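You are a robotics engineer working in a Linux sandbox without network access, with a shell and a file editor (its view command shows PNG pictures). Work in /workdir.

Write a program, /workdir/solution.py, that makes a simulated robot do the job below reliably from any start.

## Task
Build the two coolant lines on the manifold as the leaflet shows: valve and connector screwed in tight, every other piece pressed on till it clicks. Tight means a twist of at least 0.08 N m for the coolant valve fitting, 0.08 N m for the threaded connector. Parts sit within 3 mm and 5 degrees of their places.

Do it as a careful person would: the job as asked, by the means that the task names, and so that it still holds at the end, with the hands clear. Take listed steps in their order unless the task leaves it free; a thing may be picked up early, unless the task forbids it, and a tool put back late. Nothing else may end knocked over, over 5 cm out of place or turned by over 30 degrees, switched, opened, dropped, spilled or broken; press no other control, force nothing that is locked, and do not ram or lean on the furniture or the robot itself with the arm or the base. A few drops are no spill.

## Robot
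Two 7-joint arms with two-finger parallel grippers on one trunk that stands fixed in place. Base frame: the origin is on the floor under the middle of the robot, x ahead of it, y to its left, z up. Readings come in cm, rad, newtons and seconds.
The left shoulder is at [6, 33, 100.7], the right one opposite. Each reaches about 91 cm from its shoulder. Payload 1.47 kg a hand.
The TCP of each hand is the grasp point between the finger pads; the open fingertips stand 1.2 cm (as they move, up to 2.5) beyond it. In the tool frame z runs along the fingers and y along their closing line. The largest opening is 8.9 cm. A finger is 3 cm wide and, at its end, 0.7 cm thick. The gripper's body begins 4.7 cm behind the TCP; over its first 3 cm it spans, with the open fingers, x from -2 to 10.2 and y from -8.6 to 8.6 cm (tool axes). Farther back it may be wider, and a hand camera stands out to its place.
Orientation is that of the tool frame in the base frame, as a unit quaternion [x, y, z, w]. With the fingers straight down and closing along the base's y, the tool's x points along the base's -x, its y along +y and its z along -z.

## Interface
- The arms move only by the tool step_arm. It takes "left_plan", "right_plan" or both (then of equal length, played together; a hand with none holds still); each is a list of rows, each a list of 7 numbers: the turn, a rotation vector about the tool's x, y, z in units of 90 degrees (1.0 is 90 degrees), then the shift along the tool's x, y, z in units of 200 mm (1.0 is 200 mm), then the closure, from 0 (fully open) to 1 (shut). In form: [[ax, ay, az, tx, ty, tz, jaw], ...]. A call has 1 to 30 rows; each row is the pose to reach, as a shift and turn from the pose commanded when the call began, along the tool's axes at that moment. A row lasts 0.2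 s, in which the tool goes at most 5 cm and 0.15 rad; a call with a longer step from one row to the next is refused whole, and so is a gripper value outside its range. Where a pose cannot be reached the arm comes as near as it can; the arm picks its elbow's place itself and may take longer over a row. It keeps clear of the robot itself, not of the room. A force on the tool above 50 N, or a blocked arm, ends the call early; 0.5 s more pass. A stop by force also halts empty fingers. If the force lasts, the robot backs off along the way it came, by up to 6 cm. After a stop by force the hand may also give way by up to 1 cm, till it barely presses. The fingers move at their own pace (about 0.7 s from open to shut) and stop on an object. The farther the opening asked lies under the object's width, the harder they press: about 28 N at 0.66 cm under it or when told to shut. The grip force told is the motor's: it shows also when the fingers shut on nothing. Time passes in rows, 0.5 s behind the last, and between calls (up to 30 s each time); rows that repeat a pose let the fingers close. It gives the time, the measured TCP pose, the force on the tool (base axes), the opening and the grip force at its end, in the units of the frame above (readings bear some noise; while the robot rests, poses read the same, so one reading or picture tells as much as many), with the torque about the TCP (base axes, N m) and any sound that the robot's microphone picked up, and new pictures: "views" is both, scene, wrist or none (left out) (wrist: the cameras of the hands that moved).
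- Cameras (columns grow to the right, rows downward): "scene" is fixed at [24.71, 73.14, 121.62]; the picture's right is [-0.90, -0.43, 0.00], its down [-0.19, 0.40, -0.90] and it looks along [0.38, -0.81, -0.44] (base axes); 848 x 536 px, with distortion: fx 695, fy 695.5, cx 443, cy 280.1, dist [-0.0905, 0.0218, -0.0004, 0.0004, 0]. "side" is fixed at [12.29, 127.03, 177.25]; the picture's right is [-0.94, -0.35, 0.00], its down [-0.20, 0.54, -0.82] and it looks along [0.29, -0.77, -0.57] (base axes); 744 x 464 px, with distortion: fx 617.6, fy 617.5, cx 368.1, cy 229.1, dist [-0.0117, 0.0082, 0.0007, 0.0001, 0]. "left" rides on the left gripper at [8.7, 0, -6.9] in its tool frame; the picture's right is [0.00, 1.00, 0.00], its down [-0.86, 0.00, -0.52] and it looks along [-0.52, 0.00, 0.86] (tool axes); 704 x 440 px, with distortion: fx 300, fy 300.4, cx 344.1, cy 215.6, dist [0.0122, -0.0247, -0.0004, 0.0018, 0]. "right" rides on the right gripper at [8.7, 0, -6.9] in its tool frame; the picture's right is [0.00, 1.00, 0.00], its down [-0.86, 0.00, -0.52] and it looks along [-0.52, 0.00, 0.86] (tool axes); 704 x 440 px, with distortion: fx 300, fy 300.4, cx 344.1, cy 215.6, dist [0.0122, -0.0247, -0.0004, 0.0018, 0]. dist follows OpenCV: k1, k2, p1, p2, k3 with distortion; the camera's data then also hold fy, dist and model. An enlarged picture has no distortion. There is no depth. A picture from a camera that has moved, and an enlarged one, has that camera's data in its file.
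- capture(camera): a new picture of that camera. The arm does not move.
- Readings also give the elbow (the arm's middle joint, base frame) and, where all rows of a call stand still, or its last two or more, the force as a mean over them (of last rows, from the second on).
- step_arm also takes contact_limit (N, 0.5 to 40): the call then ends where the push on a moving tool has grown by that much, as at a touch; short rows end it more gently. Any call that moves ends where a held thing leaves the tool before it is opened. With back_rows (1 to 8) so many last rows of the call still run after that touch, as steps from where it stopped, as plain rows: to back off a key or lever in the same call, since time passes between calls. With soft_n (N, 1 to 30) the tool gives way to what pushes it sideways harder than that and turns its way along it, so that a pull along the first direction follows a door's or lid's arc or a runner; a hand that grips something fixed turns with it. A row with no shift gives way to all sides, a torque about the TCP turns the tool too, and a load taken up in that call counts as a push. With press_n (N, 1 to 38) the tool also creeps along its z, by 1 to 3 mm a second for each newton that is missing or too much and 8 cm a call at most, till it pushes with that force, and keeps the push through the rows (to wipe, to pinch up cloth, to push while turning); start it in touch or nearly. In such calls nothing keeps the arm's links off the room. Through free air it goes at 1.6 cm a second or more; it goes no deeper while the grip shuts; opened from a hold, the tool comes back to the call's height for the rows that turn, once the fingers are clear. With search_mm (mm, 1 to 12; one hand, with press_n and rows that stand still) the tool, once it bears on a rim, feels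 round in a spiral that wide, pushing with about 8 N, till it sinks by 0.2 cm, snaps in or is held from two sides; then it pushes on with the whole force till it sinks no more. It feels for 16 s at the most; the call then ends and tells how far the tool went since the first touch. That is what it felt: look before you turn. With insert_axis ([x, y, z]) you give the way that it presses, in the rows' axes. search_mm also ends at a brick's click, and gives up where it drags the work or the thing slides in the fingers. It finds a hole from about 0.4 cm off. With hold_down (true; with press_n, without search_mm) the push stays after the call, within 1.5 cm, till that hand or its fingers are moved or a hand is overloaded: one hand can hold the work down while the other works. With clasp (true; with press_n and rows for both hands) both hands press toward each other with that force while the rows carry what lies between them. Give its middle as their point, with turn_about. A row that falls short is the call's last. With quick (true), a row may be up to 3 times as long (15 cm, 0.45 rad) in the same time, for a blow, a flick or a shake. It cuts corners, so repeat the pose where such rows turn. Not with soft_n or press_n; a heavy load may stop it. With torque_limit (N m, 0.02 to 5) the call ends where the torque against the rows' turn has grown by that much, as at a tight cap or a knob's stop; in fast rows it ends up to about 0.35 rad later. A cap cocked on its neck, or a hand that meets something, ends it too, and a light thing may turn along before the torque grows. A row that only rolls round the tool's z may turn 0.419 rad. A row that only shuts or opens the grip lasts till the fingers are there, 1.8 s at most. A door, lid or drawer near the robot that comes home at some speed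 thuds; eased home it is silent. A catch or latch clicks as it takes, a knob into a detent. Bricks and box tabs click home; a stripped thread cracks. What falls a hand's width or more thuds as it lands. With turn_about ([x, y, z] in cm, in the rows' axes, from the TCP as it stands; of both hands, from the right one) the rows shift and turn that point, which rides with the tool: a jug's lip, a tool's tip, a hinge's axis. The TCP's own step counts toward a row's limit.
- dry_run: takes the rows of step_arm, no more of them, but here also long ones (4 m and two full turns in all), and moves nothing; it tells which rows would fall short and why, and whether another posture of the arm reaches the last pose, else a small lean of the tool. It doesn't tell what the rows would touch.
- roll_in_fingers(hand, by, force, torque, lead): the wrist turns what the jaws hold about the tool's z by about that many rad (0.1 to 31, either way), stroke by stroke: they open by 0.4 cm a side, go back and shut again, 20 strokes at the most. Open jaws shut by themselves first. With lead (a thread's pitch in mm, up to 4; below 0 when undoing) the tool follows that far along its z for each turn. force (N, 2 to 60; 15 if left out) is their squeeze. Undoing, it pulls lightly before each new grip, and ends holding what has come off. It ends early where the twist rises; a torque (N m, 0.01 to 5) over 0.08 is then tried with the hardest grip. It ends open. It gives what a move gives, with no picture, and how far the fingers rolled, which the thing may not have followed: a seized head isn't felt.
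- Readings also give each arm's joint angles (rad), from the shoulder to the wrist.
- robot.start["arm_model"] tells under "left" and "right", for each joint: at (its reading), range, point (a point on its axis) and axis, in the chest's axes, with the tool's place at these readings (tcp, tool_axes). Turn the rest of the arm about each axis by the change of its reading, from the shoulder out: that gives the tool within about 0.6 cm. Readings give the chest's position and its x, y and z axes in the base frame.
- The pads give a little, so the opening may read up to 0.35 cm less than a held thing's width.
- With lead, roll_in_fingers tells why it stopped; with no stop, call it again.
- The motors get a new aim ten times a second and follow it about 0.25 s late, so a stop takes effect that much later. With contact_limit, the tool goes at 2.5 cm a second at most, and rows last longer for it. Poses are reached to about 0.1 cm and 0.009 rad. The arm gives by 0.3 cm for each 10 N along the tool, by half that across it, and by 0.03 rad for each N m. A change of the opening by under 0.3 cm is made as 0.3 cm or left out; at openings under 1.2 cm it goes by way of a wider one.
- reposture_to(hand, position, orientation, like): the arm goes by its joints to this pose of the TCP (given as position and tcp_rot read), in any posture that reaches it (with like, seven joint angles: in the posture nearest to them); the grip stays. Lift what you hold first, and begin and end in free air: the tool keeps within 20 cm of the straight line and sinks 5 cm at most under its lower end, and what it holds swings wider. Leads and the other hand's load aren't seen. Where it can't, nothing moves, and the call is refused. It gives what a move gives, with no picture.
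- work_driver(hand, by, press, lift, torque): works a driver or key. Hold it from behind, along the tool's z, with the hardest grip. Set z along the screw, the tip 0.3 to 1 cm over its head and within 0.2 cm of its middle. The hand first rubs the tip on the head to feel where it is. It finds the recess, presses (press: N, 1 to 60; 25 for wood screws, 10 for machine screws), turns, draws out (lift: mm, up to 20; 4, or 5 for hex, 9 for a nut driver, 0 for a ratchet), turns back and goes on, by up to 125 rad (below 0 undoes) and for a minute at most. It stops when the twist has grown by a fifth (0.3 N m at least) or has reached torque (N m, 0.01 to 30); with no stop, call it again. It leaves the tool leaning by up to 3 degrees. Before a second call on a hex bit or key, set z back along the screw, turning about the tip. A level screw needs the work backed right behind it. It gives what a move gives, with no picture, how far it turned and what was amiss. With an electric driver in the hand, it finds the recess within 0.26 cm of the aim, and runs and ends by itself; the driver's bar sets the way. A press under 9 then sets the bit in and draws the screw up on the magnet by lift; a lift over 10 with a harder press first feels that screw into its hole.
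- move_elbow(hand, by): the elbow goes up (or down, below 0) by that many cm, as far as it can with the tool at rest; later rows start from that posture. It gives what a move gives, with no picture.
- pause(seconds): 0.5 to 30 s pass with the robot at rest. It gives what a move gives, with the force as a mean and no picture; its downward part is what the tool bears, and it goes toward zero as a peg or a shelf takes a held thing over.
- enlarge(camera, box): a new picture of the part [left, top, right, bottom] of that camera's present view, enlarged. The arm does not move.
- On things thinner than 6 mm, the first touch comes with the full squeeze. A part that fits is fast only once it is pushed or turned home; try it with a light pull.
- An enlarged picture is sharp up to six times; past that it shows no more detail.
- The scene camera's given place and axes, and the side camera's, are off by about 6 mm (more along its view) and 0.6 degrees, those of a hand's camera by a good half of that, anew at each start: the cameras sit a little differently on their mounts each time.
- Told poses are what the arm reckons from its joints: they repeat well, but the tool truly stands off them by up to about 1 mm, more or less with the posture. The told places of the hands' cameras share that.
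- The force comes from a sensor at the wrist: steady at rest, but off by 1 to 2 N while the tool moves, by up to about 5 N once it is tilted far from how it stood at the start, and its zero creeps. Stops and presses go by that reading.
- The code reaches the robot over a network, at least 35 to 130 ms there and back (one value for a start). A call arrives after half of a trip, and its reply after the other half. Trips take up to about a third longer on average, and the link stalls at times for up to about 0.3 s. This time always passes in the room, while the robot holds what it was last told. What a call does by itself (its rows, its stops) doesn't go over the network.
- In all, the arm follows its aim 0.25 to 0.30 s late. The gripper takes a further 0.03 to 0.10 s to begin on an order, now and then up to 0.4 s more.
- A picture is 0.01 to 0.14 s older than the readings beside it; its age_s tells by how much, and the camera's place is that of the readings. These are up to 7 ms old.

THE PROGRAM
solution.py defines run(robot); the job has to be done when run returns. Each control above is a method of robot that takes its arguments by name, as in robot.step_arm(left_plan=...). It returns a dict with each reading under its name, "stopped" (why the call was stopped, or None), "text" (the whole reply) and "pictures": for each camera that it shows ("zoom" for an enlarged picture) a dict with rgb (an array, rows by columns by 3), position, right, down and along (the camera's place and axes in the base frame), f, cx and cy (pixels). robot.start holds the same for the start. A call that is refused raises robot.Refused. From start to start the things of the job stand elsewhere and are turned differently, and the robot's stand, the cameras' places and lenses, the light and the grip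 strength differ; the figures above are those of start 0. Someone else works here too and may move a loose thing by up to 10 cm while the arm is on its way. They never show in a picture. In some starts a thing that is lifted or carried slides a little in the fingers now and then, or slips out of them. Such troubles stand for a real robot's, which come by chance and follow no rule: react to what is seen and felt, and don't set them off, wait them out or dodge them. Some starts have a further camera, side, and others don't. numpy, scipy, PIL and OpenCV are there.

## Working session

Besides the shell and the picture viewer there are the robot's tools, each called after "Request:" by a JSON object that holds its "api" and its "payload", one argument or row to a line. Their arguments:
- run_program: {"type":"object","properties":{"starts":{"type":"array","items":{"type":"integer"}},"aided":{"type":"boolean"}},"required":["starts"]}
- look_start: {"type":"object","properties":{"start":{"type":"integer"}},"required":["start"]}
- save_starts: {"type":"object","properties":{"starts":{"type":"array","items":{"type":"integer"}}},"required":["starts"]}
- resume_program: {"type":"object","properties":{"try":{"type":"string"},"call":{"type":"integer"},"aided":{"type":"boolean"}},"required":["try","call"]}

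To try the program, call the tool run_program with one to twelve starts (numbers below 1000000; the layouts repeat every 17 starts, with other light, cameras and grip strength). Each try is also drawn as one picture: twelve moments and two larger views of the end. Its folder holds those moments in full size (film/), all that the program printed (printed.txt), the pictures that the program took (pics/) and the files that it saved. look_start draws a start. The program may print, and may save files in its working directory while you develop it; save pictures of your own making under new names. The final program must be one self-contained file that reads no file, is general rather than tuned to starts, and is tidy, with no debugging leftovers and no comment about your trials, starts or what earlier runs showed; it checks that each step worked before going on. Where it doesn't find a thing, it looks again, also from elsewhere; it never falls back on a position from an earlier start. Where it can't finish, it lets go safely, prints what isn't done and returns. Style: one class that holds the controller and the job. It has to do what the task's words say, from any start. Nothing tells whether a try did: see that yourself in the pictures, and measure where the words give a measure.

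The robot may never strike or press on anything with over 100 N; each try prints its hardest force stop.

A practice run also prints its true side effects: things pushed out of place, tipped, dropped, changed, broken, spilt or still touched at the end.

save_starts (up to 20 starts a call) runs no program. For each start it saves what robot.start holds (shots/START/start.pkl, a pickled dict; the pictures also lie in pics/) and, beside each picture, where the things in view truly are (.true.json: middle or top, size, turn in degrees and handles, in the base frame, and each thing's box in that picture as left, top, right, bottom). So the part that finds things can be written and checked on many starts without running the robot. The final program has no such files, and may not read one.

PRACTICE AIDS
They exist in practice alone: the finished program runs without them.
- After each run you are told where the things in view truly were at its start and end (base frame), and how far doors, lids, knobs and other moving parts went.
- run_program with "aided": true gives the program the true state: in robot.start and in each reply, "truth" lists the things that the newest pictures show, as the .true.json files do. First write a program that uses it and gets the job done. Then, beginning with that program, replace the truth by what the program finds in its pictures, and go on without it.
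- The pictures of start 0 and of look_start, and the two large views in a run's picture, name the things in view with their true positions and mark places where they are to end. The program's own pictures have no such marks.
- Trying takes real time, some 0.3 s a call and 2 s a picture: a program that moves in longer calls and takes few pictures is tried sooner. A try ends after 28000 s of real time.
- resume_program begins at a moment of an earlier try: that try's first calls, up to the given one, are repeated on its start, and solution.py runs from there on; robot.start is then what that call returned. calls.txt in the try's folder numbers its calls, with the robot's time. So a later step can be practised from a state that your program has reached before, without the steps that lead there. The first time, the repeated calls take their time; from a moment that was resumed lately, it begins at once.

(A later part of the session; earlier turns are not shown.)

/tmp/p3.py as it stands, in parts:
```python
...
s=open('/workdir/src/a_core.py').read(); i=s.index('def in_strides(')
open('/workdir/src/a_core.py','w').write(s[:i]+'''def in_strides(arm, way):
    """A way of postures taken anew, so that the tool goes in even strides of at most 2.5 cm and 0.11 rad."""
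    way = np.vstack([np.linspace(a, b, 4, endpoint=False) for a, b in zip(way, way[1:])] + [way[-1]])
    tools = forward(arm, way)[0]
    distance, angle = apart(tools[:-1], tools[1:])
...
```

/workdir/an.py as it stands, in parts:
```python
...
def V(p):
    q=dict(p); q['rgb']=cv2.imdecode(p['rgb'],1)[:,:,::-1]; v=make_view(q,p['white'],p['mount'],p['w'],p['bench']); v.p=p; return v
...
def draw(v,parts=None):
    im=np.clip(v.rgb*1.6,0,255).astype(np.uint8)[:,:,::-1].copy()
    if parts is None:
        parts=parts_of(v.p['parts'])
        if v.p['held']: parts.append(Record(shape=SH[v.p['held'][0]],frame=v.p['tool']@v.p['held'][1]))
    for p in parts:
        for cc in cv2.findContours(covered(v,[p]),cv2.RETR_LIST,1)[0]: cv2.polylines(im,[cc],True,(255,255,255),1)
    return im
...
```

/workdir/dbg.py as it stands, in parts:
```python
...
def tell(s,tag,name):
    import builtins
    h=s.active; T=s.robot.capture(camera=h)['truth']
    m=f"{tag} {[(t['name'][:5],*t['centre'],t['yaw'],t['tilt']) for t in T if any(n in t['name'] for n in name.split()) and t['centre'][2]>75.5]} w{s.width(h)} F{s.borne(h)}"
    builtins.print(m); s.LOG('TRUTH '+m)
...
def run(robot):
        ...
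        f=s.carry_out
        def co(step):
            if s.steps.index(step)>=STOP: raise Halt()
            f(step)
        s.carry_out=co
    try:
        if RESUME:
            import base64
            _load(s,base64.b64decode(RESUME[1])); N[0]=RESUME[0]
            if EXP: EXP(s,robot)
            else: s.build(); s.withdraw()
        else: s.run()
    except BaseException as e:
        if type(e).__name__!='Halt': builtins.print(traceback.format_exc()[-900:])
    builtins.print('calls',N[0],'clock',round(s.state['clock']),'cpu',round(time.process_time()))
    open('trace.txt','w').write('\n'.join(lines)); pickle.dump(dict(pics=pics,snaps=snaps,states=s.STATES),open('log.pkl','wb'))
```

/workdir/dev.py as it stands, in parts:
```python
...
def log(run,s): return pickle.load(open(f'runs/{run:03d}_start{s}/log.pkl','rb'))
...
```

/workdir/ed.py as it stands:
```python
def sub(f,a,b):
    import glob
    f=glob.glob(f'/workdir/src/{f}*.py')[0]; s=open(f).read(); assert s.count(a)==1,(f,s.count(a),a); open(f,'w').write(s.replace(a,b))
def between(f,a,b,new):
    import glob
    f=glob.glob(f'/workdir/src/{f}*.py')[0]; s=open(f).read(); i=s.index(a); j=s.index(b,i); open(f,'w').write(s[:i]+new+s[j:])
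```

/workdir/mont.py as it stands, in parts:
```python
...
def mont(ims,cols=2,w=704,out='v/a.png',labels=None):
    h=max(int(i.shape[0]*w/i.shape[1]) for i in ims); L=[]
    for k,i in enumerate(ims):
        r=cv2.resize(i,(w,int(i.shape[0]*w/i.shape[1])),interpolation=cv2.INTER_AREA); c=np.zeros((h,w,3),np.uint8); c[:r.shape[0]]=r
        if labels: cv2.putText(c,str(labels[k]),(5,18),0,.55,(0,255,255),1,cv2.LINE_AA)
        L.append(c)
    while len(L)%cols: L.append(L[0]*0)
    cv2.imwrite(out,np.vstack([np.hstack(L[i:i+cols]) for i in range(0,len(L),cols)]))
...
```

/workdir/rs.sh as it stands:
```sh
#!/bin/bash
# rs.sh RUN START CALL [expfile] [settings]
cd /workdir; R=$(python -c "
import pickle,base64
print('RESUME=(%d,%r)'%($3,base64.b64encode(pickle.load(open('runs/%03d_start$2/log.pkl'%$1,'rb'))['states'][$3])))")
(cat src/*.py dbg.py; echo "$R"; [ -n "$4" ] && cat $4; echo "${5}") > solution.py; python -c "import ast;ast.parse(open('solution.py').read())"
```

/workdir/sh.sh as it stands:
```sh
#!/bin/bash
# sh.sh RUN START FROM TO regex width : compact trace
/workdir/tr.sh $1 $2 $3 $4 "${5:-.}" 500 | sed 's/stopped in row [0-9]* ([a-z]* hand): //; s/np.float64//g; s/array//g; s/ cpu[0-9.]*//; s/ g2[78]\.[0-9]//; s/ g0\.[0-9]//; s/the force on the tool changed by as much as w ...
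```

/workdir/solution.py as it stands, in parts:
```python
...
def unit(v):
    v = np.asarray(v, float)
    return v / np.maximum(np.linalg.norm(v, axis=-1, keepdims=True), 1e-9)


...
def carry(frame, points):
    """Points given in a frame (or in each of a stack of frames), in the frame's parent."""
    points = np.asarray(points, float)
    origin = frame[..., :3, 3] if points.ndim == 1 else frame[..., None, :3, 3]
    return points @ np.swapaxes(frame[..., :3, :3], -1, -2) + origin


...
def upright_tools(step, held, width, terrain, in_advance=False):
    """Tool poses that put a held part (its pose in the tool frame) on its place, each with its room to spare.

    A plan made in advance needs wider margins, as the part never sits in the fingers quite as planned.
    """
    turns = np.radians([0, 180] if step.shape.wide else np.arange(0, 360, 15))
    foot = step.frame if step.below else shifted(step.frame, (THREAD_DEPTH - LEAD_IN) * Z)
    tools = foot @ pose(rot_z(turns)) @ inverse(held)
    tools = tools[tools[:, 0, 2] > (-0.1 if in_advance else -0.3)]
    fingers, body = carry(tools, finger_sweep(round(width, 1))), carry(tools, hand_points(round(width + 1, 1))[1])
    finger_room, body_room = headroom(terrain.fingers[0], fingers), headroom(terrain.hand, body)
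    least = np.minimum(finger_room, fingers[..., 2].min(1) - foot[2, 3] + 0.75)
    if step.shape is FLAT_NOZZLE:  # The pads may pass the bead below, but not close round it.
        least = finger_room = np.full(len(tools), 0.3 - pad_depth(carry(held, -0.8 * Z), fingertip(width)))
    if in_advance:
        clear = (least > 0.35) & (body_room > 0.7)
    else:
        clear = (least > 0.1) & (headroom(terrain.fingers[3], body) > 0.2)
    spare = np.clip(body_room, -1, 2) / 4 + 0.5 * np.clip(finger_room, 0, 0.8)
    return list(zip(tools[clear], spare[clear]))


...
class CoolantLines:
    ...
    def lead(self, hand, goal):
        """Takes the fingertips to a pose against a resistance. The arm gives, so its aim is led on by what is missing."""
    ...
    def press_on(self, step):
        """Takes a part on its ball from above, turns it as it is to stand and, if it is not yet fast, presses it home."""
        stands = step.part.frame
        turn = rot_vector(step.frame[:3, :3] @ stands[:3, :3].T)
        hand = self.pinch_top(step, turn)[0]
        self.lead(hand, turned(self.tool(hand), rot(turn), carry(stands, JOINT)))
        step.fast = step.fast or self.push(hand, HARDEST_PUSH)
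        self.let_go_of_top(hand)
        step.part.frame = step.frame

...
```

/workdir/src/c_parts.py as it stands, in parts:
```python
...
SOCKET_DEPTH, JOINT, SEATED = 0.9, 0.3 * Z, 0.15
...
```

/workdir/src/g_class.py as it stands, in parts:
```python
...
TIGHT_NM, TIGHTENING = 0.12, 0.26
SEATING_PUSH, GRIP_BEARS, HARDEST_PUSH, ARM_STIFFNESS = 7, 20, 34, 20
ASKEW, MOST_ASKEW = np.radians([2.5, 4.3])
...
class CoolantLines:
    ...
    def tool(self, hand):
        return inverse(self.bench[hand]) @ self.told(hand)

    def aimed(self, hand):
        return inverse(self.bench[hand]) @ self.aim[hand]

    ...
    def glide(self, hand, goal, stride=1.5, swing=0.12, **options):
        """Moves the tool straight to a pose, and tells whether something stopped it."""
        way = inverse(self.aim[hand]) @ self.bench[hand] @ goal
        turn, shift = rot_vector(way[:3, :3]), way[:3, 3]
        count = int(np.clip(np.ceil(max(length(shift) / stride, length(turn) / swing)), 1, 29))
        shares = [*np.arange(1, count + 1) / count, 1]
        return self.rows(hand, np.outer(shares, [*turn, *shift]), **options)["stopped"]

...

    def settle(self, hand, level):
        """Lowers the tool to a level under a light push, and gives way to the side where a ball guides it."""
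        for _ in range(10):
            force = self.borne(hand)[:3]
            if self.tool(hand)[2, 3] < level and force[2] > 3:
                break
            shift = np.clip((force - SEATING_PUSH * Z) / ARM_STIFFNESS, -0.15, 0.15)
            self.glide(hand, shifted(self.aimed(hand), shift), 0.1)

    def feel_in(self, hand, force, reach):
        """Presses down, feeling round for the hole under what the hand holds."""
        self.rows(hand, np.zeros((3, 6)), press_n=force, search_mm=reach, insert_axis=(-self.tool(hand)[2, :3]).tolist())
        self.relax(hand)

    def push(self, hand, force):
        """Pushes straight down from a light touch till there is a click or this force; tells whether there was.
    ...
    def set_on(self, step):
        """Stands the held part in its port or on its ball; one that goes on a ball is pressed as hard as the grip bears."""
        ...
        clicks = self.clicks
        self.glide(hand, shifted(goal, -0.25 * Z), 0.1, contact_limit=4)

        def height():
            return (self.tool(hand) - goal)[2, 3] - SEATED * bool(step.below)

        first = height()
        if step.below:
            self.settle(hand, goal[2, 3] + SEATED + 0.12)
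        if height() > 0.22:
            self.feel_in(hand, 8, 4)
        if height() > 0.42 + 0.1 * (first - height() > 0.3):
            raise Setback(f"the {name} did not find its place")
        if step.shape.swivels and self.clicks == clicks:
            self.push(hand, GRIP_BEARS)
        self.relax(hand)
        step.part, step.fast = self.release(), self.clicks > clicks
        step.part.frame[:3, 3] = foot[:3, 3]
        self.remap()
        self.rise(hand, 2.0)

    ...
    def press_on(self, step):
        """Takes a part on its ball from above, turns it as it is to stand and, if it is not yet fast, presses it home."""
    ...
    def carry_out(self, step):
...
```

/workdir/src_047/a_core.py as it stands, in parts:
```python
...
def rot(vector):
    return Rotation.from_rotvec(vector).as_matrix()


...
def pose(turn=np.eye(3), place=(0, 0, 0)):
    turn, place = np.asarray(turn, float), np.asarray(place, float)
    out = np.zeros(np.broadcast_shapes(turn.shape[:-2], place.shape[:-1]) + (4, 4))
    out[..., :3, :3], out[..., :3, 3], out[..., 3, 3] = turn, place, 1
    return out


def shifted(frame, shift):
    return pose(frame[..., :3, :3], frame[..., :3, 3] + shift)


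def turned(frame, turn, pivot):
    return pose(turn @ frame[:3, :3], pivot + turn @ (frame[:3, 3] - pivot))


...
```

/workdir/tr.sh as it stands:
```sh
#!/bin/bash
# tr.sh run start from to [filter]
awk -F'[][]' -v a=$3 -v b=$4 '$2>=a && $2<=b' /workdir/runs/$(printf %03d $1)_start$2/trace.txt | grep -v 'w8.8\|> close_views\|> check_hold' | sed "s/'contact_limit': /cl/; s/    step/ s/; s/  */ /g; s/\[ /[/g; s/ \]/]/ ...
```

```bash
cd /workdir && ./sh.sh 48 2 534 810 . 190 | grep -v "go \|elbow\|pinch\|cl8" | sed 's/ aim-p.*//; s/ q\[.*//' | cut -c1-150 | grep -v "^.....\? s . p.* w[348]\.[0-9]*$"
```

```text
[534] > set_on branch
[541] < check_hold axis[1. 0. 0.08] x[0. -1. 0.] foot[-4.47 -0. 1.27]
[544] s l {cl4} p[-1.72 -3.71 13.76] F[-0.4 -0.2 0.8] Tz-0.09 w5.48 TOUCH
[545] s l p[-1.72 -3.72 13.75] F[-0.7 -1.1 3.1] Tz-0.13 w5.48
[546] s l p[-1.72 -3.73 13.54] F[-0.4 -0.4 3.4] Tz-0.08 w5.48
[547] s l p[-1.72 -3.74 13.53] F[0.3 0.3 4.3] Tz-0.1 w5.48
[548] s l p[-1.68 -3.74 13.51] F[-0.4 -0. 5.4] Tz-0.11 w5.48
[549] s l p[-1.67 -3.74 13.49] F[0.1 0.7 7.1] Tz-0.12 w5.48
[550] s l p[-1.64 -3.75 13.48] F[-0.1 0.7 8.2] Tz-0.1 w5.48
[551] s l p[-1.64 -3.75 13.48] F[-0. 0.6 7.9] Tz-0.09 w5.48
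[552] s l p[-1.64 -3.75 13.47] F[-0. 0.9 7.8] Tz-0.14 w5.48
[553] s l p[-1.63 -3.75 13.47] F[0.2 0.8 8.] Tz-0.13 w5.48
[554] s l p[-1.65 -3.73 13.47] F[1. -0.3 7.5] Tz-0.13 w5.48
[555] s l p[-1.61 -3.72 13.51] F[0.81 -2.4 1.7] Tz-0.13 w5.48
[556] s l p[-1.6 -3.74 13.53] F[0.2 -0.6 1.5] Tz-0.11 w5.48
[557] s l p[-1.6 -3.74 13.52] F[-0. 0.8 0.9] Tz-0.11 w6.34
[558] > carry_out branch
[558] > examine branch
[569] < examine branch {'score': 0.774, 'aside': 0.032, 'high': 0.153, 'tilt': 0.006, 'twist': -0.051, 'askew': 0.051}
[569] > press_on branch
[572] s l p[-0.07 -3.68 16.12] F[0.3 -0.4 -0.5] Tz0.0 w2.48
[575] s l p[0.04 -3.61 13.1] F[-0.9 0.2 -0.5] Tz0.0 w1.12
[576] s l p[0.01 -3.59 13.11] F[-0.3 0.4 -0.3] Tz0.0 w1.12
[577] s l p[0.01 -3.61 13.08] F[-2.2 1.6 5.1] Tz0.0 w1.12
[578] s l p[0.03 -3.62 13.06] F[-5.21 2.59 9.5] Tz-0.01 w1.12
[579] s l p[0.01 -3.61 13.04] F[-5.01 2.79 14.1] Tz-0.01 w1.12
[580] s l p[0.01 -3.59 12.96] F[-8.81 4.68 19.3] Tz-0.01 w1.12 heard: snap heard: snap
[581] s l p[-0.03 -3.58 12.97] F[0.2 -0.3 0.1] Tz-0.03 w1.12
[582] s l p[-0.03 -3.58 12.97] F[-0.2 -0.1 0.] Tz-0.04 w1.12
[583] s l p[-0.04 -3.57 12.97] F[0.2 0. -0.1] Tz0.0 w2.44
[584] > examine branch
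[591] < examine branch {'score': 0.754, 'aside': 0.052, 'high': 0.034, 'tilt': 0.006, 'twist': 0.008, 'askew': 0.01}
[594] s l p[0.02 -3.6 16.] F[-0. 0.1 -0.1] Tz0.0 w2.44
[597] s l p[0.01 -3.63 13.01] F[-1.6 -1. 0.4] Tz0.03 w1.12
[598] s l p[0.02 -3.64 13.01] F[-1.9 -1.2 0.1] Tz0.16 w1.12
[598] TRUTH -0.04 [('threa', 62.0, -3.4, 76.5, 99.0, 0), ('two-w', 62.0, -3.4, 83.1, 88.0, 0)] w1.12 F[-2. -1.5 0.3 -0.01 0.09 0.15]
[599] s l p[0.02 -3.64 13.01] F[-0.9 -0.7 0.] Tz0.15 w1.12
[599] TRUTH -0.04 [('threa', 62.0, -3.4, 76.5, 97.0, 0), ('two-w', 62.0, -3.4, 83.1, 86.0, 0)] w1.12 F[-1. -1. 0.2 0. 0. 0.14]
[600] s l p[0.02 -3.64 13.01] F[-0.6 -0.5 -0.2] Tz0.15 w1.12
[600] TRUTH -0.04 [('threa', 62.0, -3.4, 76.5, 95.0, 0), ('two-w', 62.0, -3.4, 83.1, 84.0, 0)] w1.12 F[-0.7 -0.8 0. 0.04 -0.02 0.14]
[601] s l p[0.01 -3.65 13.01] F[0. 0. -0.3] Tz-0.14 w1.12
[601] TRUTH 0.04 [('threa', 62.0, -3.4, 76.5, 95.0, 0), ('two-w', 62.0, -3.4, 83.1, 85.0, 0)] w1.12 F[-0.1 -0.3 -0.1 0.07 -0.01 -0.15]
[602] s l p[0. -3.66 13.01] F[0.1 0.2 -0.4] Tz-0.15 w1.12
[602] TRUTH 0.04 [('threa', 62.0, -3.4, 76.5, 97.0, 0), ('two-w', 62.0, -3.4, 83.1, 87.0, 0)] w1.12 F[0. -0.1 -0.2 0.03 0.02 -0.16]
[603] s l p[0. -3.65 13.01] F[0.2 0.1 -0.3] Tz-0.13 w1.12
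[604] s l p[0. -3.66 13.01] F[0.2 0.1 -0.3] Tz0.01 w2.44
[605] > examine branch
[613] < examine branch {'score': 0.752, 'aside': 0.038, 'high': 0.03, 'tilt': 0.006, 'twist': -0.05, 'askew': 0.05}
[613] > carry_out round nozzle
[613] > take round nozzle
[628] s r {cl3} p[-1.09 -21.95 3.88] F[-0.2 1. -0.3] Tz0.02 w3.17
[629] s r p[-1.09 -21.95 3.88] F[-0. 1.1 -0.4] Tz0.02 w2.05
[632] < check_hold axis[0.99 0. 0.11] x[-0. -1. 0.04] foot[-1.55 -0. 1.82]
[632] > set_on round nozzle
[637] < check_hold axis[0.99 0. 0.11] x[-0. -1. 0.04] foot[-1.55 -0. 1.82]
[640] s r {cl4} p[-2.05 -5.7 14.51] F[-2.6 0.5 0.6] Tz-0.27 w2.05 TOUCH
[641] s r p[-2.07 -5.73 14.44] F[-0.9 1.2 1.2] Tz-0.26 w2.05
[642] s r p[-2.09 -5.73 14.38] F[-0.9 1.4 3.2] Tz-0.29 w2.05
[643] s r p[-2.13 -5.78 14.3] F[-0.6 1.6 4.5] Tz-0.29 w2.05
[644] s r p[-2.15 -5.79 14.29] F[0.3 2.4 5.] Tz-0.3 w2.05
[645] s r p[-2.12 -5.79 14.26] F[-1.1 1.7 6.3] Tz-0.31 w2.05
[646] s r p[-2.16 -5.78 14.26] F[0.7 1.7 6.3] Tz-0.31 w2.05
[647] s r p[-2.14 -5.77 14.25] F[-0.1 0.9 6.5] Tz-0.3 w2.05
[648] s r p[-2.12 -5.78 14.25] F[-1.2 1.3 6.6] Tz-0.27 w2.05
[649] s r p[-2.15 -5.75 14.25] F[0.5 1.6 6.4] Tz-0.29 w2.05
[650] s r p[-2.15 -5.75 14.25] F[0.5 1.5 6.2] Tz-0.27 w2.05
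[651] s r {'press_n': 8, 'search_mm': 4} p[-2.11 -5.75 14.] F[-0.5 -0.2 8.1] Tz-0.35 w2.01 the right tool went since the first touch: [0.03, 0.03, -0.
[652] s r p[-2.11 -5.75 14.] F[-0.4 -0.1 7.8] Tz-0.36 w2.01
[653] s r p[-2.13 -5.73 14.02] F[1.3 0.1 2.2] Tz-0.3 w2.01
[654] s r p[-2.13 -5.72 14.03] F[1.1 0.5 0.3] Tz-0.36 w2.01
[655] s r p[-2.13 -5.73 14.02] F[-0.6 -0.7 6.7] Tz-0.32 w2.01
[656] s r p[-2.1 -5.76 13.98] F[-1.7 -1. 12.4] Tz-0.38 w2.01
[657] s r p[-2.09 -5.73 13.75] F[-2. -1.4 13.8] Tz-0.38 w2.01 heard: snap heard: snap
[658] s r p[-2.13 -5.7 13.76] F[-0.3 1.1 0.6] Tz-0.34 w2.01
[659] s r p[-2.13 -5.7 13.76] F[-0.3 1.5 0.] Tz-0.32 w2.01
[660] s r p[-2.13 -5.7 13.76] F[-0.2 1.8 -0.2] Tz-0.28 w2.9
[661] > examine round nozzle
[667] < examine round nozzle {'score': 0.746, 'aside': 0.159, 'high': 0.116, 'tilt': 0.015, 'twist': 0.0, 'askew': 0.015}
[667] > carry_out round nozzle
[667] > take round nozzle
[667] > move_aside round nozzle
[667] > take round nozzle
[682] s r {cl3} p[10.57 -21.34 2.82] F[-0.1 1.1 0.] Tz0.01 w3.17
[683] s r p[10.57 -21.3 2.86] F[0.2 1.3 0.5] Tz0.0 w1.95
[686] < check_hold axis[0.99 0. 0.13] x[0.01 -1. -0.09] foot[-1.31 -0. 1.72]
[686] > lay_down 
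[690] s r {cl2.5} p[-2.2 -20.75 3.89] F[-0.1 1. 0.2] Tz0.02 w1.95 TOUCH
[691] s r p[-2.2 -20.74 3.89] F[0.1 1. 0.4] Tz0.02 w2.77
[692] > take round nozzle
[704] s r {cl3} p[-1.88 -20.8 3.8] F[-0. 1. 0.8] Tz0.02 w3.17
[705] s r p[-1.9 -20.75 3.83] F[-0.2 1.8 1.5] Tz0.03 w1.95
[708] < check_hold axis[0.99 0. 0.1] x[0.02 -0.99 -0.16] foot[-1.53 0. 1.82]
[708] > set_on round nozzle
[713] < check_hold axis[0.99 0. 0.1] x[0.02 -0.99 -0.16] foot[-1.53 0. 1.82]
[716] s r {cl4} p[-1.89 -1.8 14.36] F[-0. 1.2 1.2] Tz-0.28 w1.95 TOUCH
[717] s r p[-1.89 -1.81 14.35] F[0.2 1.8 3.9] Tz-0.27 w1.95
[718] s r p[-1.91 -1.81 14.32] F[0.4 2.4 5.] Tz-0.28 w1.95
[719] s r p[-1.87 -1.79 14.31] F[-0.7 1.6 5.2] Tz-0.3 w1.95
[720] s r p[-1.83 -1.79 14.27] F[-1.5 1.2 6.7] Tz-0.27 w1.95
[721] s r p[-1.85 -1.8 14.27] F[-0.3 1.7 6.9] Tz-0.24 w1.95
[722] s r p[-1.85 -1.8 14.26] F[-0.2 1.9 6.9] Tz-0.26 w1.95
[723] s r p[-1.85 -1.81 14.26] F[-0.3 2. 6.7] Tz-0.28 w1.95
[724] s r p[-1.88 -1.8 14.26] F[1.3 1.7 5.1] Tz-0.32 w1.95
[725] s r p[-1.84 -1.79 14.25] F[-0.7 1. 6.7] Tz-0.24 w1.95
[726] s r p[-1.86 -1.8 14.24] F[0.2 1.9 6.6] Tz-0.26 w1.95
[727] s r {'press_n': 8, 'search_mm': 4} p[-1.89 -1.82 13.99] F[2.6 0.4 7.5] Tz-0.3 w1.95 the right tool went since the first touch: [-0.01, -0.02, -0
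[728] s r p[-1.89 -1.82 13.99] F[2.6 0.7 7.4] Tz-0.35 w1.95
[729] s r p[-1.84 -1.84 13.98] F[0.8 0.7 3.7] Tz-0.34 w1.95
[730] s r p[-1.83 -1.87 14.] F[0.4 1.1 0.8] Tz-0.32 w1.95
[731] s r p[-1.81 -1.85 13.98] F[-1.7 0.6 6.9] Tz-0.3 w1.95
[732] s r p[-1.8 -1.84 13.96] F[-1.6 1.1 10.7] Tz-0.3 w1.95
[733] s r p[-1.76 -1.81 13.72] F[-2.3 0.5 14.] Tz-0.25 w1.95 heard: snap heard: snap
[734] s r p[-1.77 -1.85 13.73] F[-2.2 0.1 2.] Tz-0.31 w1.95
[735] s r p[-1.8 -1.91 13.76] F[0.1 1.6 -2.2] Tz-0.31 w1.95
[736] s r p[-1.8 -1.92 13.77] F[-0.2 1.3 -3.8] Tz-0.28 w1.95
[737] s r p[-1.81 -1.92 13.77] F[-0.6 1.2 -1.7] Tz-0.27 w1.95
[738] s r p[-1.81 -1.9 13.66] F[-0.2 2. -0.1] Tz-0.32 w2.81
[739] > examine round nozzle
[746] < examine round nozzle {'score': 0.754, 'aside': 0.162, 'high': 0.074, 'tilt': 0.011, 'twist': 0.0, 'askew': 0.011}
[746] > carry_out long hose
[746] > take long hose
[761] s r {cl3} p[12.38 -14.75 2.93] F[0.1 1.1 0.5] Tz-0.05 w3.23
[762] s r p[12.39 -14.76 2.96] F[-0.2 1. 0.4] Tz-0.05 w2.01
[765] < check_hold axis[-0.94 -0. -0.34] x[0.03 1. -0.09] foot[2.8 0. 2.97]
[765] > set_on long hose
[771] < check_hold axis[-0.94 -0. -0.34] x[0.03 1. -0.09] foot[2.8 0. 2.97]
[774] s r {cl4} p[-1.52 4.65 11.07] F[-0.1 1.7 0.2] Tz-0.23 w2.01 TOUCH
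[775] s r p[-1.52 4.65 11.06] F[-0.6 1.5 2.2] Tz-0.22 w2.01
[776] s r p[-1.52 4.66 11.05] F[-1.7 0.6 5.6] Tz-0.27 w2.01
[777] s r p[-1.52 4.65 11.06] F[-0. 2. 0.6] Tz-0.23 w2.01
[778] s r p[-1.45 4.72 11.07] F[-0.2 1.7 -0.4] Tz-0.2 w2.87
[779] > examine long hose
[786] < examine long hose {'score': 0.793, 'aside': 0.05, 'high': 0.224, 'tilt': 0.004, 'twist': -0.0, 'askew': 0.004}
[786] > press_on long hose
[789] s r p[0.02 3.6 19.34] F[-0. 1.2 0.1] Tz0.0 w2.81
[792] s r p[0.02 3.64 16.38] F[-0.1 1.2 1.] Tz0.0 w1.49
[793] s r p[0.02 3.64 16.38] F[-0.2 1.4 0.9] Tz0.0 w1.49
[794] s r p[0.06 3.66 16.37] F[-0.8 0.7 5.7] Tz0.01 w1.49
[795] s r p[0.1 3.65 16.38] F[-0.7 0.8 9.6] Tz0.0 w1.49
[796] s r p[0.14 3.67 16.37] F[-0.7 0.4 13.9] Tz0.0 w1.49
[797] s r p[0.13 3.74 16.36] F[-0.2 0.3 17.4] Tz0.0 w1.49
[798] s r p[0.04 3.64 16.25] F[-0.8 0.3 20.8] Tz-0.02 w1.49 heard: snap heard: snap
[799] s r p[0.03 3.58 16.24] F[0.1 1.3 0.8] Tz-0.02 w1.49
[800] s r p[0.03 3.58 16.24] F[0.1 1. 0.5] Tz-0.02 w1.49
[801] s r p[0.03 3.58 16.24] F[0.4 1.4 0.6] Tz-0.01 w2.84
[802] > examine long hose
[810] < examine long hose {'score': 0.812, 'aside': 0.04, 'high': 0.1, 'tilt': 0.005, 'twist': -0.0, 'askew': 0.005}
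```

```bash
cd /workdir && python - <<'E'
from ed import *
between('g','    def settle(','    def feel_in(','''    def settle(self, hand, force):
        """Pushes what the hand holds down till there is a click or this force, giving way where a ball guides it aside."""
        clicks, lowest = self.clicks, self.tool(hand)[2, 3] - 1.1
        for _ in range(20):
            borne = self.borne(hand)[:3]
            if self.clicks > clicks or borne[2] > force or self.tool(hand)[2, 3] < lowest:
                break
            self.glide(hand, shifted(self.aimed(hand), np.clip(borne * [0.8, 0.8, 0] / ARM_STIFFNESS, -0.15, 0.15) - 0.13 * Z), 0.1)

''')
sub('g','self.settle(hand, goal[2, 3] + SEATED + 0.12)','self.settle(hand, SEATING_PUSH)')
sub('g','if height() > 0.22:','if height() > (0.45 if step.below else 0.22):')
sub('g','self.push(hand, GRIP_BEARS)','self.settle(hand, GRIP_BEARS)')
sub('g','= 7, 20, 34, 20','= 8, 20, 34, 20')
E
cat > e15.py <<'E'
def EXP(s,robot):
    import builtins
    ex=s.examine
    def examine(st):
        r=ex(st); tell(s,'ex '+' '.join(f'{np.degrees(v):.1f}' for v in(r.tilt,r.twist)),'round branch'); return r
    s.examine=examine
    st=s.steps[4]; s.set_on(st); s.carry_out(st)
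    for aim in((0.25,0.1,0),(-0.03,0.08,0)):
        f=st.frame; st.frame=f@turned(pose(),rot(aim),JOINT); s.press_on(st); st.part.frame=st.frame; st.frame=f
        s.carry_out(st)
E
./rs.sh 48 2 632 e15.py
```

```text
(no output)
```

Request:
{"api": "resume_program", "payload": {
  "try": "048_start2",
  "call": 632,
  "aided": true
}}

```text
start 2: the program ran to its end; ended at 1252 s after 3 calls; force stops 0; side effects: none; picture: runs/049_start2/film.png
truly, at the start (base frame, cm): coolant valve fitting middle [74.0, 21.5, 72.9], turned -178.0 degrees; threaded connector middle [56.1, -3.8, 73.0], turned -156.0 degrees; short hose piece middle [62.5, -9.6, 73.0], turned -134.0 degrees; two-way branch middle [67.1, 5.6, 73.2], turned -179.0 degrees; round nozzle middle [50.4, -7.4, 72.8], turned -168.0 degrees; round nozzle middle [60.7, -21.9, 73.8], turned 33.0 degrees; long hose piece middle [74.2, -14.6, 73.0], turned -159.0 degrees; flat nozzle middle [71.9, -7.4, 72.8], turned 49.0 degrees; knurled chuck nut middle [58.2, 36.7, 74.3], turned -90.0 degrees; hose board middle [62.0, 22.7, 73.0], turned -90.0 degrees; depth stop middle [64.8, 36.7, 74.5], turned -90.0 degrees; chuck parts board middle [64.0, 36.7, 73.2], turned -90.0 degrees; long steel blank middle [70.6, 36.7, 77.2], turned -90.0 degrees; hose board middle [60.0, -20.5, 73.0], turned -93.0 degrees
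truly, at the end (base frame, cm): coolant valve fitting middle [61.5, 3.8, 77.4], turned -90.0 degrees; threaded connector middle [62.0, -3.4, 76.5], turned 97.0 degrees; short hose piece middle [62.0, -3.4, 79.6], turned 118.0 degrees; two-way branch middle [62.0, -3.4, 83.1], turned 87.0 degrees; round nozzle middle [72.6, -21.2, 72.8], turned 50.0 degrees; round nozzle middle [60.7, -21.9, 73.8], turned 33.0 degrees; long hose piece middle [74.2, -14.6, 73.0], turned -159.0 degrees; flat nozzle middle [62.2, 22.3, 73.8], turned 89.0 degrees; hose board middle [60.0, -20.5, 73.0], turned -93.0 degrees; spares box middle [62.0, -37.8, 74.2], turned 4.0 degrees; knurled chuck nut middle [58.2, 36.7, 74.3], turned -90.0 degrees; hose board middle [62.0, 22.7, 73.0], turned -90.0 degrees; coolant line leaflet middle [86.9, -1.7, 86.7], turned -92.0 degrees; depth stop middle [64.8, 36.7, 74.5], turned -90.0 degrees; chuck parts board middle [64.0, 36.7, 73.2], turned -90.0 degrees; long steel blank middle [70.6, 36.7, 77.2], turned -90.0 degrees
olution.py", line 2116, in g
    try: r=f(*a,**k)
           ~^^^^^^^^
  File "solution.py", line 1845, in set_on
    self.hover(hand, plan.tool, plan.joints, 3.0)
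    ~~~~~~~~~~^^^^^^^^^^^^^^^^^^^^^^^^^^^^^^^^^^^
  File "solution.py", line 1428, in hover
    self.travel(hand, found.joints)
    ~~~~~~~~~~~^^^^^^^^^^^^^^^^^^^^
  File "solution.py", line 1385, in travel
    if self.go_along(hand, way):
       ~~~~~~~~~~~~~^^^^^^^^^^^
  File "solution.py", line 2149, in go_along
    k=len(lines); ok=ga(h,way); lines[k:]=[f"[{N[0]}]    go {h[0]} n{len(way)} {'' if ok else 'STRAYED'} p{s.tool(h)[:3,3]} q{s.joints(h)} dq{abs(s.joints(h)-way[-1]).max():.2f}"]; return ok
                     ~~^^^^^^^
  File "solution.py", line 1401, in go_along
    raise Setback(f"the arm did not get through: {reply['stopped'] or 'it fell short'}")
<run_path>.Setback: the arm did not get through: it fell short

calls 633 clock 1252 cpu 2
```

```bash
cd /workdir && sed -n '636,646p' runs/048_start2/calls.txt | cut -c1-150; wc -l runs/048_start2/calls.txt; sed -i 's/N\[0\]=RESUME\[0\]/N[0]=(globals().get("AT") or RESUME[0])+2/; s/h=s.active; T=s.robot.capture/h=s.active; s.N[0]+=1; T=s.robot.capture/' dbg.py; ./rs.sh 48 2 632 e15.py AT=642
```

```text
636 1255.0 s step_arm
637 1256.0 s step_arm
638 1258.6 s step_arm
639 1259.8 s step_arm
640 1261.5 s step_arm
641 1263.7 s step_arm
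642 1263.8 s enlarge
643 1267.2 s step_arm
644 1270.3 s step_arm
645 1271.6 s move_elbow
646 1272.6 s step_arm
824 runs/048_start2/calls.txt
```

Request:
{"api": "resume_program", "payload": {
  "try": "048_start2",
  "call": 642,
  "aided": true
}}

```text
start 2: the program ran to its end; ended at 1448 s after 120 calls; force stops 0; side effects: none; picture: runs/050_start2/film.png
truly, at the start (base frame, cm): coolant valve fitting middle [74.0, 21.5, 72.9], turned -178.0 degrees; threaded connector middle [56.1, -3.8, 73.0], turned -156.0 degrees; short hose piece middle [62.5, -9.6, 73.0], turned -134.0 degrees; two-way branch middle [67.1, 5.6, 73.2], turned -179.0 degrees; round nozzle middle [50.4, -7.4, 72.8], turned -168.0 degrees; round nozzle middle [60.7, -21.9, 73.8], turned 33.0 degrees; long hose piece middle [74.2, -14.6, 73.0], turned -159.0 degrees; flat nozzle middle [71.9, -7.4, 72.8], turned 49.0 degrees; knurled chuck nut middle [58.2, 36.7, 74.3], turned -90.0 degrees; hose board middle [62.0, 22.7, 73.0], turned -90.0 degrees; depth stop middle [64.8, 36.7, 74.5], turned -90.0 degrees; chuck parts board middle [64.0, 36.7, 73.2], turned -90.0 degrees; long steel blank middle [70.6, 36.7, 77.2], turned -90.0 degrees; hose board middle [60.0, -20.5, 73.0], turned -93.0 degrees
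truly, at the end (base frame, cm): coolant valve fitting middle [61.5, 3.8, 77.4], turned -90.0 degrees; threaded connector middle [62.0, -3.4, 76.5], turned 97.0 degrees; short hose piece middle [62.0, -3.4, 79.6], turned 118.0 degrees; two-way branch middle [62.0, -3.4, 83.1], turned 87.0 degrees; round nozzle middle [72.6, -21.2, 72.8], turned 50.0 degrees; round nozzle middle [61.9, -5.4, 86.0], turned -173.0 degrees; long hose piece middle [74.2, -14.6, 73.0], turned -159.0 degrees; flat nozzle middle [62.2, 22.3, 73.8], turned 89.0 degrees; hose board middle [60.0, -20.5, 73.0], turned -93.0 degrees; coolant line leaflet middle [86.9, -1.7, 86.7], turned -92.0 degrees; hose board middle [62.0, 22.7, 73.0], turned -90.0 degrees; knurled chuck nut middle [58.2, 36.7, 74.3], turned -90.0 degrees; spares box middle [62.0, -37.8, 74.2], turned 4.0 degrees; depth stop middle [64.8, 36.7, 74.5], turned -90.0 degrees; chuck parts board middle [64.0, 36.7, 73.2], turned -90.0 degrees; long steel blank middle [70.6, 36.7, 77.2], turned -90.0 degrees
ex 1.6 -0.0 [('two-w', 62.0, -3.4, 83.1, 87.0, 0), ('round', 61.9, -5.4, 85.9, -174.0, 1)] w8.88 F[ 0.2  -0.1  -0.2  -0.26 -0.01  0.17]
ex 10.5 -0.0 [('two-w', 62.0, -3.4, 83.1, 87.0, 0), ('round', 61.7, -5.5, 86.0, -174.0, 10)] w8.84 F[ 0.2   0.    0.    0.06  0.   -0.1 ]
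ex 2.4 0.0 [('two-w', 62.0, -3.4, 83.1, 87.0, 0), ('round', 61.9, -5.4, 86.0, -173.0, 2)] w8.88 F[ 0.1  -0.1   0.2   0.07 -0.01 -0.12]
ex 2.6 -0.0 [('two-w', 62.0, -3.4, 83.1, 87.0, 0), ('round', 61.9, -5.5, 86.0, -173.0, 2)] w8.88 F[-0.2   0.1  -0.2   0.05 -0.02 -0.15]
ex 0.5 -0.0 [('two-w', 62.0, -3.4, 83.1, 87.0, 0), ('round', 61.9, -5.4, 86.0, -173.0, 0)] w8.88 F[-0.3  -0.3  -0.2   0.07 -0.05 -0.12]
calls 762 clock 1448 cpu 8
```

```bash
cd /workdir && ./sh.sh 50 2 642 810 . 190 | grep -v "go \|elbow\|pinch\|cl8\|TRUTH" | sed 's/ q\[.*//; s/ n2$//; s/ Tz[^ ]*//' | cut -c1-130 | grep -v "^.....\? s . p.* w[348]\.[0-9]* "
```

```text
[644] > set_on round nozzle
[649] < check_hold axis[0.99 0. 0.11] x[-0. -1. 0.04] foot[-1.55 -0. 1.82]
[652] s r {cl4} p[-2.06 -5.7 14.46] F[-1.2 2. -0.7] w2.05 TOUCH aim-p[0. 0. 0.] n17
[653] s r p[-2.03 -5.68 14.51] F[-2.7 0.8 1.2] w2.05 aim-p[-0.06 -0.01 -0.18] n3
[654] s r p[-2.07 -5.74 14.39] F[-1.2 1.2 1.8] w2.05 aim-p[-0.11 0.01 -0.19] n3
[655] s r p[-2.07 -5.74 14.37] F[-1.2 1.4 3.2] w2.05 aim-p[-0.13 -0.02 -0.3] n3
[656] s r p[-2.07 -5.75 14.29] F[-1. 1.4 4.9] w2.05 aim-p[-0.16 -0.02 -0.35] n3
[657] s r p[-2.09 -5.77 14.26] F[-0.4 1.7 6.2] w2.05 aim-p[-0.16 -0.02 -0.45] n3
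[658] s r p[-2.08 -5.77 14.26] F[-1.8 1.5 7.8] w2.05 aim-p[-0.17 -0.02 -0.58] n3
[659] s r p[-2.12 -5.78 14.22] F[-0.1 1.5 9.3] w2.05 aim-p[-0.18 -0.02 -0.67] n3
[660] s r p[-2.12 -5.8 14.2] F[-0.8 1.8 11.] w2.05 aim-p[-0.16 -0.02 -0.78] n3
[661] s r p[-2.11 -5.81 14.09] F[-0.7 1.4 12.1] w2.05 aim-p[-0.19 -0.01 -0.8] n3
[662] s r p[-2.1 -5.82 14.05] F[-1.6 1.7 13.4] w2.05 aim-p[-0.2 -0.01 -0.89] n3
[663] s r p[-2.12 -5.84 14.05] F[-1.1 0.9 15.] w2.05 aim-p[-0.23 0. -1.02] n3
[664] s r p[-2.15 -5.85 14.01] F[-0.3 1.8 15.7] w2.05 aim-p[-0.22 -0.02 -1.11] n3
[665] s r p[-2.11 -5.81 13.97] F[-1.7 0.7 17.2] w2.05 aim-p[-0.25 -0.06 -1.2] n3
[666] s r p[-2.13 -5.83 13.93] F[-0.5 1.3 18.8] w2.05 aim-p[-0.28 -0.09 -1.29] n3
[667] s r p[-2.14 -5.82 13.64] F[-0.7 2.5 16.5] w2.05 heard: snap heard: snap aim-p[-0.27 -0.12 -1.13] n3
[668] s r p[-2.1 -5.77 13.66] F[-1. 3. 1.1] w2.05 aim-p[-0.04 -0.05 -0.02] n4
[669] s r p[-2.03 -5.82 13.69] F[-0.4 1.6 -0.4] w2.9 aim-p[-0.07 0.05 -0.03]
[670] > carry_out round nozzle
[670] > examine round nozzle
[676] < examine round nozzle {'score': 0.748, 'aside': 0.111, 'high': 0.042, 'tilt': 0.027, 'twist': -0.0, 'askew': 0.027}
[677] > press_on round nozzle
[679] s r p[-0.08 -5.65 20.17] F[-0. 1.3 0.1] w2.48 aim-p[-0.02 -0.02 0.02]
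[682] s r p[-0.11 -5.64 17.16] F[-0.5 1.3 0.4] w1.12 aim-p[0. 0. -0.01]
[683] s r p[-1.08 -5.99 17.15] F[2. 2.8 0.8] w1.12 aim-p[-0.02 -0.02 -0.15] n6
[684] s r p[-1.07 -6. 17.15] F[1.6 3.1 0.9] w1.12 aim-p[-0.05 -0.02 -0.15]
[685] s r p[-1.07 -6. 17.15] F[1.6 2.9 1.1] w1.09 aim-p[-0.08 -0.02 -0.15]
[686] s r p[-1.07 -6. 17.15] F[1.7 3.2 1.3] w1.09 aim-p[-0.1 -0.02 -0.15]
[687] s r p[-1.12 -6.02 17.15] F[3.19 4.1 0.4] w1.09 aim-p[-0.08 -0.01 -0.15]
[688] s r p[-1.13 -6. 17.16] F[3.59 3.91 0.] w1.09 aim-p[0.01 -0.02 -0.01]
[689] s r p[-1.03 -5.95 17.18] F[-0.9 1. 0.9] w1.09 aim-p[0.1 0.06 -0.05] n3
[690] s r p[-0.94 -5.89 17.17] F[-0. 1.2 -0.2] w2.44 aim-p[-0.09 -0.06 0.01]
[691] > carry_out round nozzle
[691] > examine round nozzle
[699] < examine round nozzle {'score': 0.732, 'aside': 0.102, 'high': 0.096, 'tilt': 0.183, 'twist': -0.0, 'askew': 0.183}
[700] > press_on round nozzle
[702] s r p[-0.77 -5.96 20.22] F[0.1 1.3 -0.3] w2.51 aim-p[0.02 0.04 -0.05]
[705] s r p[-0.68 -5.94 17.17] F[-0.1 1.1 0.2] w1.12 aim-p[0. -0.01 0.]
[706] s r p[0.03 -5.65 17.22] F[-1.6 -0. 0.6] w1.12 aim-p[0.04 0.02 0.01] n5
[707] s r p[0.03 -5.65 17.22] F[-1.3 -0.5 0.1] w1.12 aim-p[0.07 0.04 0.01]
[708] s r p[0.06 -5.63 17.22] F[-2.6 -0.9 0.4] w1.12 aim-p[0.08 0.04 0.01]
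[709] s r p[0.04 -5.64 17.22] F[-1.4 -0.2 -0.1] w1.12 aim-p[0.02 0.01 0.]
[710] s r p[0.05 -5.62 17.25] F[-0.1 0.8 -0.1] w2.48 aim-p[-0.01 -0.02 -0.03]
[711] > examine round nozzle
[719] < examine round nozzle {'score': 0.743, 'aside': 0.075, 'high': 0.102, 'tilt': 0.042, 'twist': 0.0, 'askew': 0.042}
[720] > press_on round nozzle
[723] s r p[-0.21 -5.66 20.22] F[-0.2 1.1 0.2] w2.48 aim-p[0.03 0. 0.03]
[726] s r p[-0.17 -5.67 17.18] F[0.1 0.9 0.5] w1.12 aim-p[0. 0. 0.01]
[727] s r p[0.06 -5.9 17.19] F[-0.5 1.6 0.4] w1.12 aim-p[0.08 -0.07 -0.02] n3
[728] s r p[0.08 -5.92 17.19] F[-1.5 2.8 0.4] w1.12 aim-p[0.1 -0.1 -0.02]
[729] s r p[0.1 -5.93 17.19] F[-2.1 2.9 0.5] w1.12 aim-p[0.11 -0.12 -0.02]
[730] s r p[0.11 -5.96 17.18] F[-2.1 3. 0.4] w1.12 aim-p[0.11 -0.12 -0.01]
[731] s r p[0.09 -5.94 17.19] F[-1.7 2.5 0.4] w1.12 aim-p[0.02 -0.02 -0.01]
[732] s r p[0.09 -5.93 17.19] F[-0.2 0.7 0.6] w2.48 aim-p[0. -0.01 0.]
[733] > carry_out round nozzle
[733] > examine round nozzle
[741] < examine round nozzle {'score': 0.749, 'aside': 0.107, 'high': 0.112, 'tilt': 0.045, 'twist': -0.0, 'askew': 0.045}
[742] > press_on round nozzle
[745] s r p[-0.05 -5.85 20.23] F[0.1 0.8 0.4] w2.44 aim-p[0.02 0.05 0.03]
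[748] s r p[-0.04 -5.8 17.27] F[-0.1 0.3 0.5] w1.12 aim-p[-0.01 -0.01 -0.01]
[749] s r p[-0.06 -5.63 17.27] F[-0.7 0.6 0.5] w1.09 aim-p[0.05 0.03 0.]
[750] s r p[-0.02 -5.61 17.28] F[-2.1 -0.6 1.] w1.09 aim-p[0.04 0.03 -0.01]
[751] s r p[-0.04 -5.63 17.27] F[-1. 0.3 0.] w1.09 aim-p[0.02 0.02 0.01]
[752] s r p[-0.03 -5.6 17.31] F[-0.2 1. 0.1] w2.44 aim-p[-0.01 -0.03 -0.04]
[753] > examine round nozzle
[761] < examine round nozzle {'score': 0.752, 'aside': 0.097, 'high': 0.099, 'tilt': 0.009, 'twist': -0.0, 'askew': 0.009}
```

```bash
cd /workdir && python - <<'E'
from ed import *
sub('g','= 8, 20, 34, 20','= 8, 25, 34, 20')
sub('g','''        self.lead(hand, turned(self.tool(hand), rot(turn), carry(stands, JOINT)))''','''        spring = step.fast * step.shape.swivels * (0.015 * unit(turn * [1, 1, 0]) + 0.1 * turn * [1, 1, 0])
        self.lead(hand, turned(self.tool(hand), rot(spring) @ rot(turn), carry(stands, JOINT)))''')
E
cat > e16.py <<'E'
def EXP(s,robot):
    import builtins
    ex=s.examine
    def examine(st):
        r=ex(st); tell(s,'ex '+' '.join(f'{np.degrees(v):.1f}' for v in(r.tilt,r.twist)),'flat valve'); return r
    s.examine=examine
    st=s.steps[7]; s.carry_out(st)
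    for aim in((0.1,0.15,0.4),(-0.1,0.05,-0.3)):
        f=st.frame; st.frame=f@turned(pose(),rot(aim),JOINT); s.press_on(st); st.frame=f
        s.carry_out(st)
E
./rs.sh 45 2 745 e16.py; sed -i 's/np.full(len(tools), 0.3 - pad_depth(carry(held, -0.8 \* Z), fingertip(width)))/np.ones(len(tools))/' solution.py
```

```text
(no output)
```

Request:
{"api": "resume_program", "payload": {
  "try": "045_start2",
  "call": 745,
  "aided": true
}}

```text
start 2: the program ran to its end; ended at 1594 s after 48 calls; force stops 0; side effects: cl fan is still touched; picture: runs/051_start2/film.png
truly, at the start (base frame, cm): coolant valve fitting middle [74.0, 21.5, 72.9], turned -178.0 degrees; threaded connector middle [56.1, -3.8, 73.0], turned -156.0 degrees; short hose piece middle [62.5, -9.6, 73.0], turned -134.0 degrees; two-way branch middle [67.1, 5.6, 73.2], turned -179.0 degrees; round nozzle middle [50.4, -7.4, 72.8], turned -168.0 degrees; round nozzle middle [60.7, -21.9, 73.8], turned 33.0 degrees; long hose piece middle [74.2, -14.6, 73.0], turned -159.0 degrees; flat nozzle middle [71.9, -7.4, 72.8], turned 49.0 degrees; knurled chuck nut middle [58.2, 36.7, 74.3], turned -90.0 degrees; hose board middle [62.0, 22.7, 73.0], turned -90.0 degrees; depth stop middle [64.8, 36.7, 74.5], turned -90.0 degrees; chuck parts board middle [64.0, 36.7, 73.2], turned -90.0 degrees; long steel blank middle [70.6, 36.7, 77.2], turned -90.0 degrees; hose board middle [60.0, -20.5, 73.0], turned -93.0 degrees
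truly, at the end (base frame, cm): coolant valve fitting middle [61.5, 3.8, 77.4], turned -90.0 degrees; threaded connector middle [62.0, -3.4, 76.5], turned 101.0 degrees; short hose piece middle [62.0, -3.4, 79.6], turned 121.0 degrees; two-way branch middle [62.0, -3.4, 83.1], turned 87.0 degrees; round nozzle middle [62.1, -1.4, 86.0], turned -154.0 degrees; round nozzle middle [61.7, -5.4, 86.0], turned -159.0 degrees; long hose piece middle [62.0, 3.8, 83.1], turned 134.0 degrees; flat nozzle middle [62.0, 3.8, 88.3], turned 97.0 degrees; hose board middle [62.0, 22.7, 73.0], turned -90.0 degrees; coolant line leaflet middle [86.9, -1.7, 86.7], turned -92.0 degrees; hose board middle [60.0, -20.5, 73.0], turned -93.0 degrees; knurled chuck nut middle [58.2, 36.7, 74.3], turned -90.0 degrees; depth stop middle [64.8, 36.7, 74.5], turned -90.0 degrees; long steel blank middle [70.6, 36.7, 77.2], turned -90.0 degrees; chuck parts board middle [64.0, 36.7, 73.2], turned -90.0 degrees; spares box middle [62.0, -37.8, 74.2], turned 4.0 degrees
(most recent call last):
  File "solution.py", line 2186, in run
    if EXP: EXP(s,robot)
            ~~~^^^^^^^^^
  File "solution.py", line 2200, in EXP
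    st=s.steps[7]; s.carry_out(st)
                   ~~~~~~~~~~~^^^^
  File "solution.py", line 2117, in g
    try: r=f(*a,**k)
           ~^^^^^^^^
  File "solution.py", line 2016, in carry_out
    self.set_on(step)
    ~~~~~~~~~~~^^^^^^
  File "solution.py", line 2117, in g
    try: r=f(*a,**k)
           ~^^^^^^^^
  File "solution.py", line 1873, in set_on
    self.rise(hand, 2.0)
    ~~~~~~~~~^^^^^^^^^^^
  File "solution.py", line 1431, in rise
    self.move_freely(hand, self.above(hand, self.tool(hand), least))
    ~~~~~~~~~~~~~~~~^^^^^^^^^^^^^^^^^^^^^^^^^^^^^^^^^^^^^^^^^^^^^^^^
  File "solution.py", line 1208, in move_freely
    raise Setback("the hand was held up on its way")
<run_path>.Setback: the hand was held up on its way

calls 793 clock 1594 cpu 4
```

```bash
cd /workdir && ./sh.sh 51 2 642 810 . 190 | grep -v "go \|elbow\|TRUTH" | sed 's/ q\[.*//; s/ n2$//; s/ aim-p.*//' | cut -c1-170; python - <<'E'
from an import *
P=log(51,2)['pics']; idx=range(len(P))[-3:]
mont([draw(V(P[i])) for i in idx],3,520,labels=[f"{i} c{P[i]['n']} {P[i]['tag'][-28:]}" for i in idx])
E
```

```text
[747] > carry_out flat nozzle
[747] > take flat nozzle
[747] fitting_pinch left merit2.66 val3.42 w2.03 d0.77 z[-0.34 -0. -0.94] axis[1. -0. -0.09] foot[0.26 -0. 1.72]
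[756] fitting_pinch left merit2.66 val3.61 w2.03 d0.72 z[-0.34 0.01 -0.94] axis[1. -0. -0.08] foot[0.28 0. 1.77]
[759] s l p[-1.11 22.1 9.58] F[-0.6 -0.3 -0.4] Tz-0.02 w3.27
[760] s l {cl8} p[-1.07 22.07 6.27] F[-0.3 -0.2 -0.2] Tz-0.01 w3.27
[761] s l {cl8} p[-1.28 22.17 6.19] F[-0.4 -0.2 -0.5] Tz-0.02 w3.27
[762] s l {cl3} p[-1.23 22.12 3.91] F[-0.6 -0.5 -0.7] Tz-0.03 w3.27
[763] s l p[-1.23 22.12 3.91] F[-0.6 -0.4 -0.4] Tz-0.03 w2.15
[764] s l {cl8} p[-1.21 22.09 5.42] F[-0.5 -0.4 -0.7] Tz-0.02 w2.15
[765] s l {cl8} p[-1.18 22.06 8.91] F[-0.7 -0.5 -0.6] Tz-0.03 w2.15
[766] < check_hold axis[1. -0. -0.08] x[0. -1. -0.] foot[0.25 0. 1.71]
[766] > set_on flat nozzle
[770] s l {cl8} p[-1.87 3.62 16.4] F[-0.9 0.2 0.6] Tz-0.02 w2.11
[771] s l {cl8} p[-1.73 3.6 16.39] F[-0.8 0.5 0.4] Tz-0.06 w2.11
[772] < check_hold axis[1. -0. -0.08] x[0. -1. -0.] foot[0.25 0. 1.71]
[773] s l {cl8} p[-1.72 3.59 15.72] F[-0.4 0.7 0.6] Tz-0.09 w2.11
[774] s l {cl8} p[-1.73 3.61 15.14] F[-0.7 0.4 0.5] Tz-0.05 w2.11
[775] s l {cl4} p[-1.69 3.57 14.51] F[-0.5 -0.7 1.1] Tz-0.03 w2.11 TOUCH
[776] s l p[-1.68 3.56 14.51] F[-0.7 -0.2 3.5] Tz-0.03 w2.11
[777] s l p[-1.67 3.55 14.5] F[-1.1 -0.2 5.] Tz-0.02 w2.11
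[778] s l p[-1.66 3.52 14.42] F[-1.6 0.2 6.] Tz-0.07 w2.11
[779] s l p[-1.69 3.53 14.37] F[-0.1 -0.2 7.2] Tz-0.02 w2.08
[780] s l p[-1.63 3.49 14.33] F[-1.8 0.5 8.7] Tz-0.04 w2.08
[781] s l p[-1.65 3.5 14.29] F[-0.6 -0. 10.] Tz-0.02 w2.08
[782] s l p[-1.64 3.49 14.25] F[-0.9 0.2 11.2] Tz-0.03 w2.05 g29.0
[783] s l p[-1.64 3.47 14.16] F[-1.9 1.3 12.3] Tz-0.02 w2.05
[784] s l p[-1.65 3.48 14.14] F[-1.1 0.6 12.9] Tz-0.05 w2.05
[785] s l p[-1.67 3.47 14.11] F[-0.5 0.8 14.1] Tz-0.02 w2.05
[786] s l p[-1.62 3.5 14.11] F[-1.4 0.7 15.4] Tz-0.02 w2.05
[787] s l p[-1.66 3.52 14.06] F[0.5 0. 17.] Tz-0.04 w2.01
[788] s l p[-1.61 3.49 14.01] F[-1.8 1.1 18.2] Tz-0.06 w2.01
[789] s l p[-1.64 3.5 13.97] F[-0.7 0.8 19.4] Tz-0.07 w2.01
[790] s l p[-1.66 3.51 13.66] F[-1.1 -0. 17.] Tz-0.06 w2.01 heard: snap heard: snap
[791] s l p[-1.68 3.52 13.67] F[0.6 -1.6 1.6] Tz-0.07 w2.01
[792] s l p[-1.67 3.55 13.64] F[-0.6 0.5 0.6] Tz-0.07 w2.9
[793] s l {cl8} p[-1.61 3.57 15.7] F[-1. 0.8 3.3] Tz-0.07 w3.07 g18.0 heard: pop TOUCH heard: pop
```

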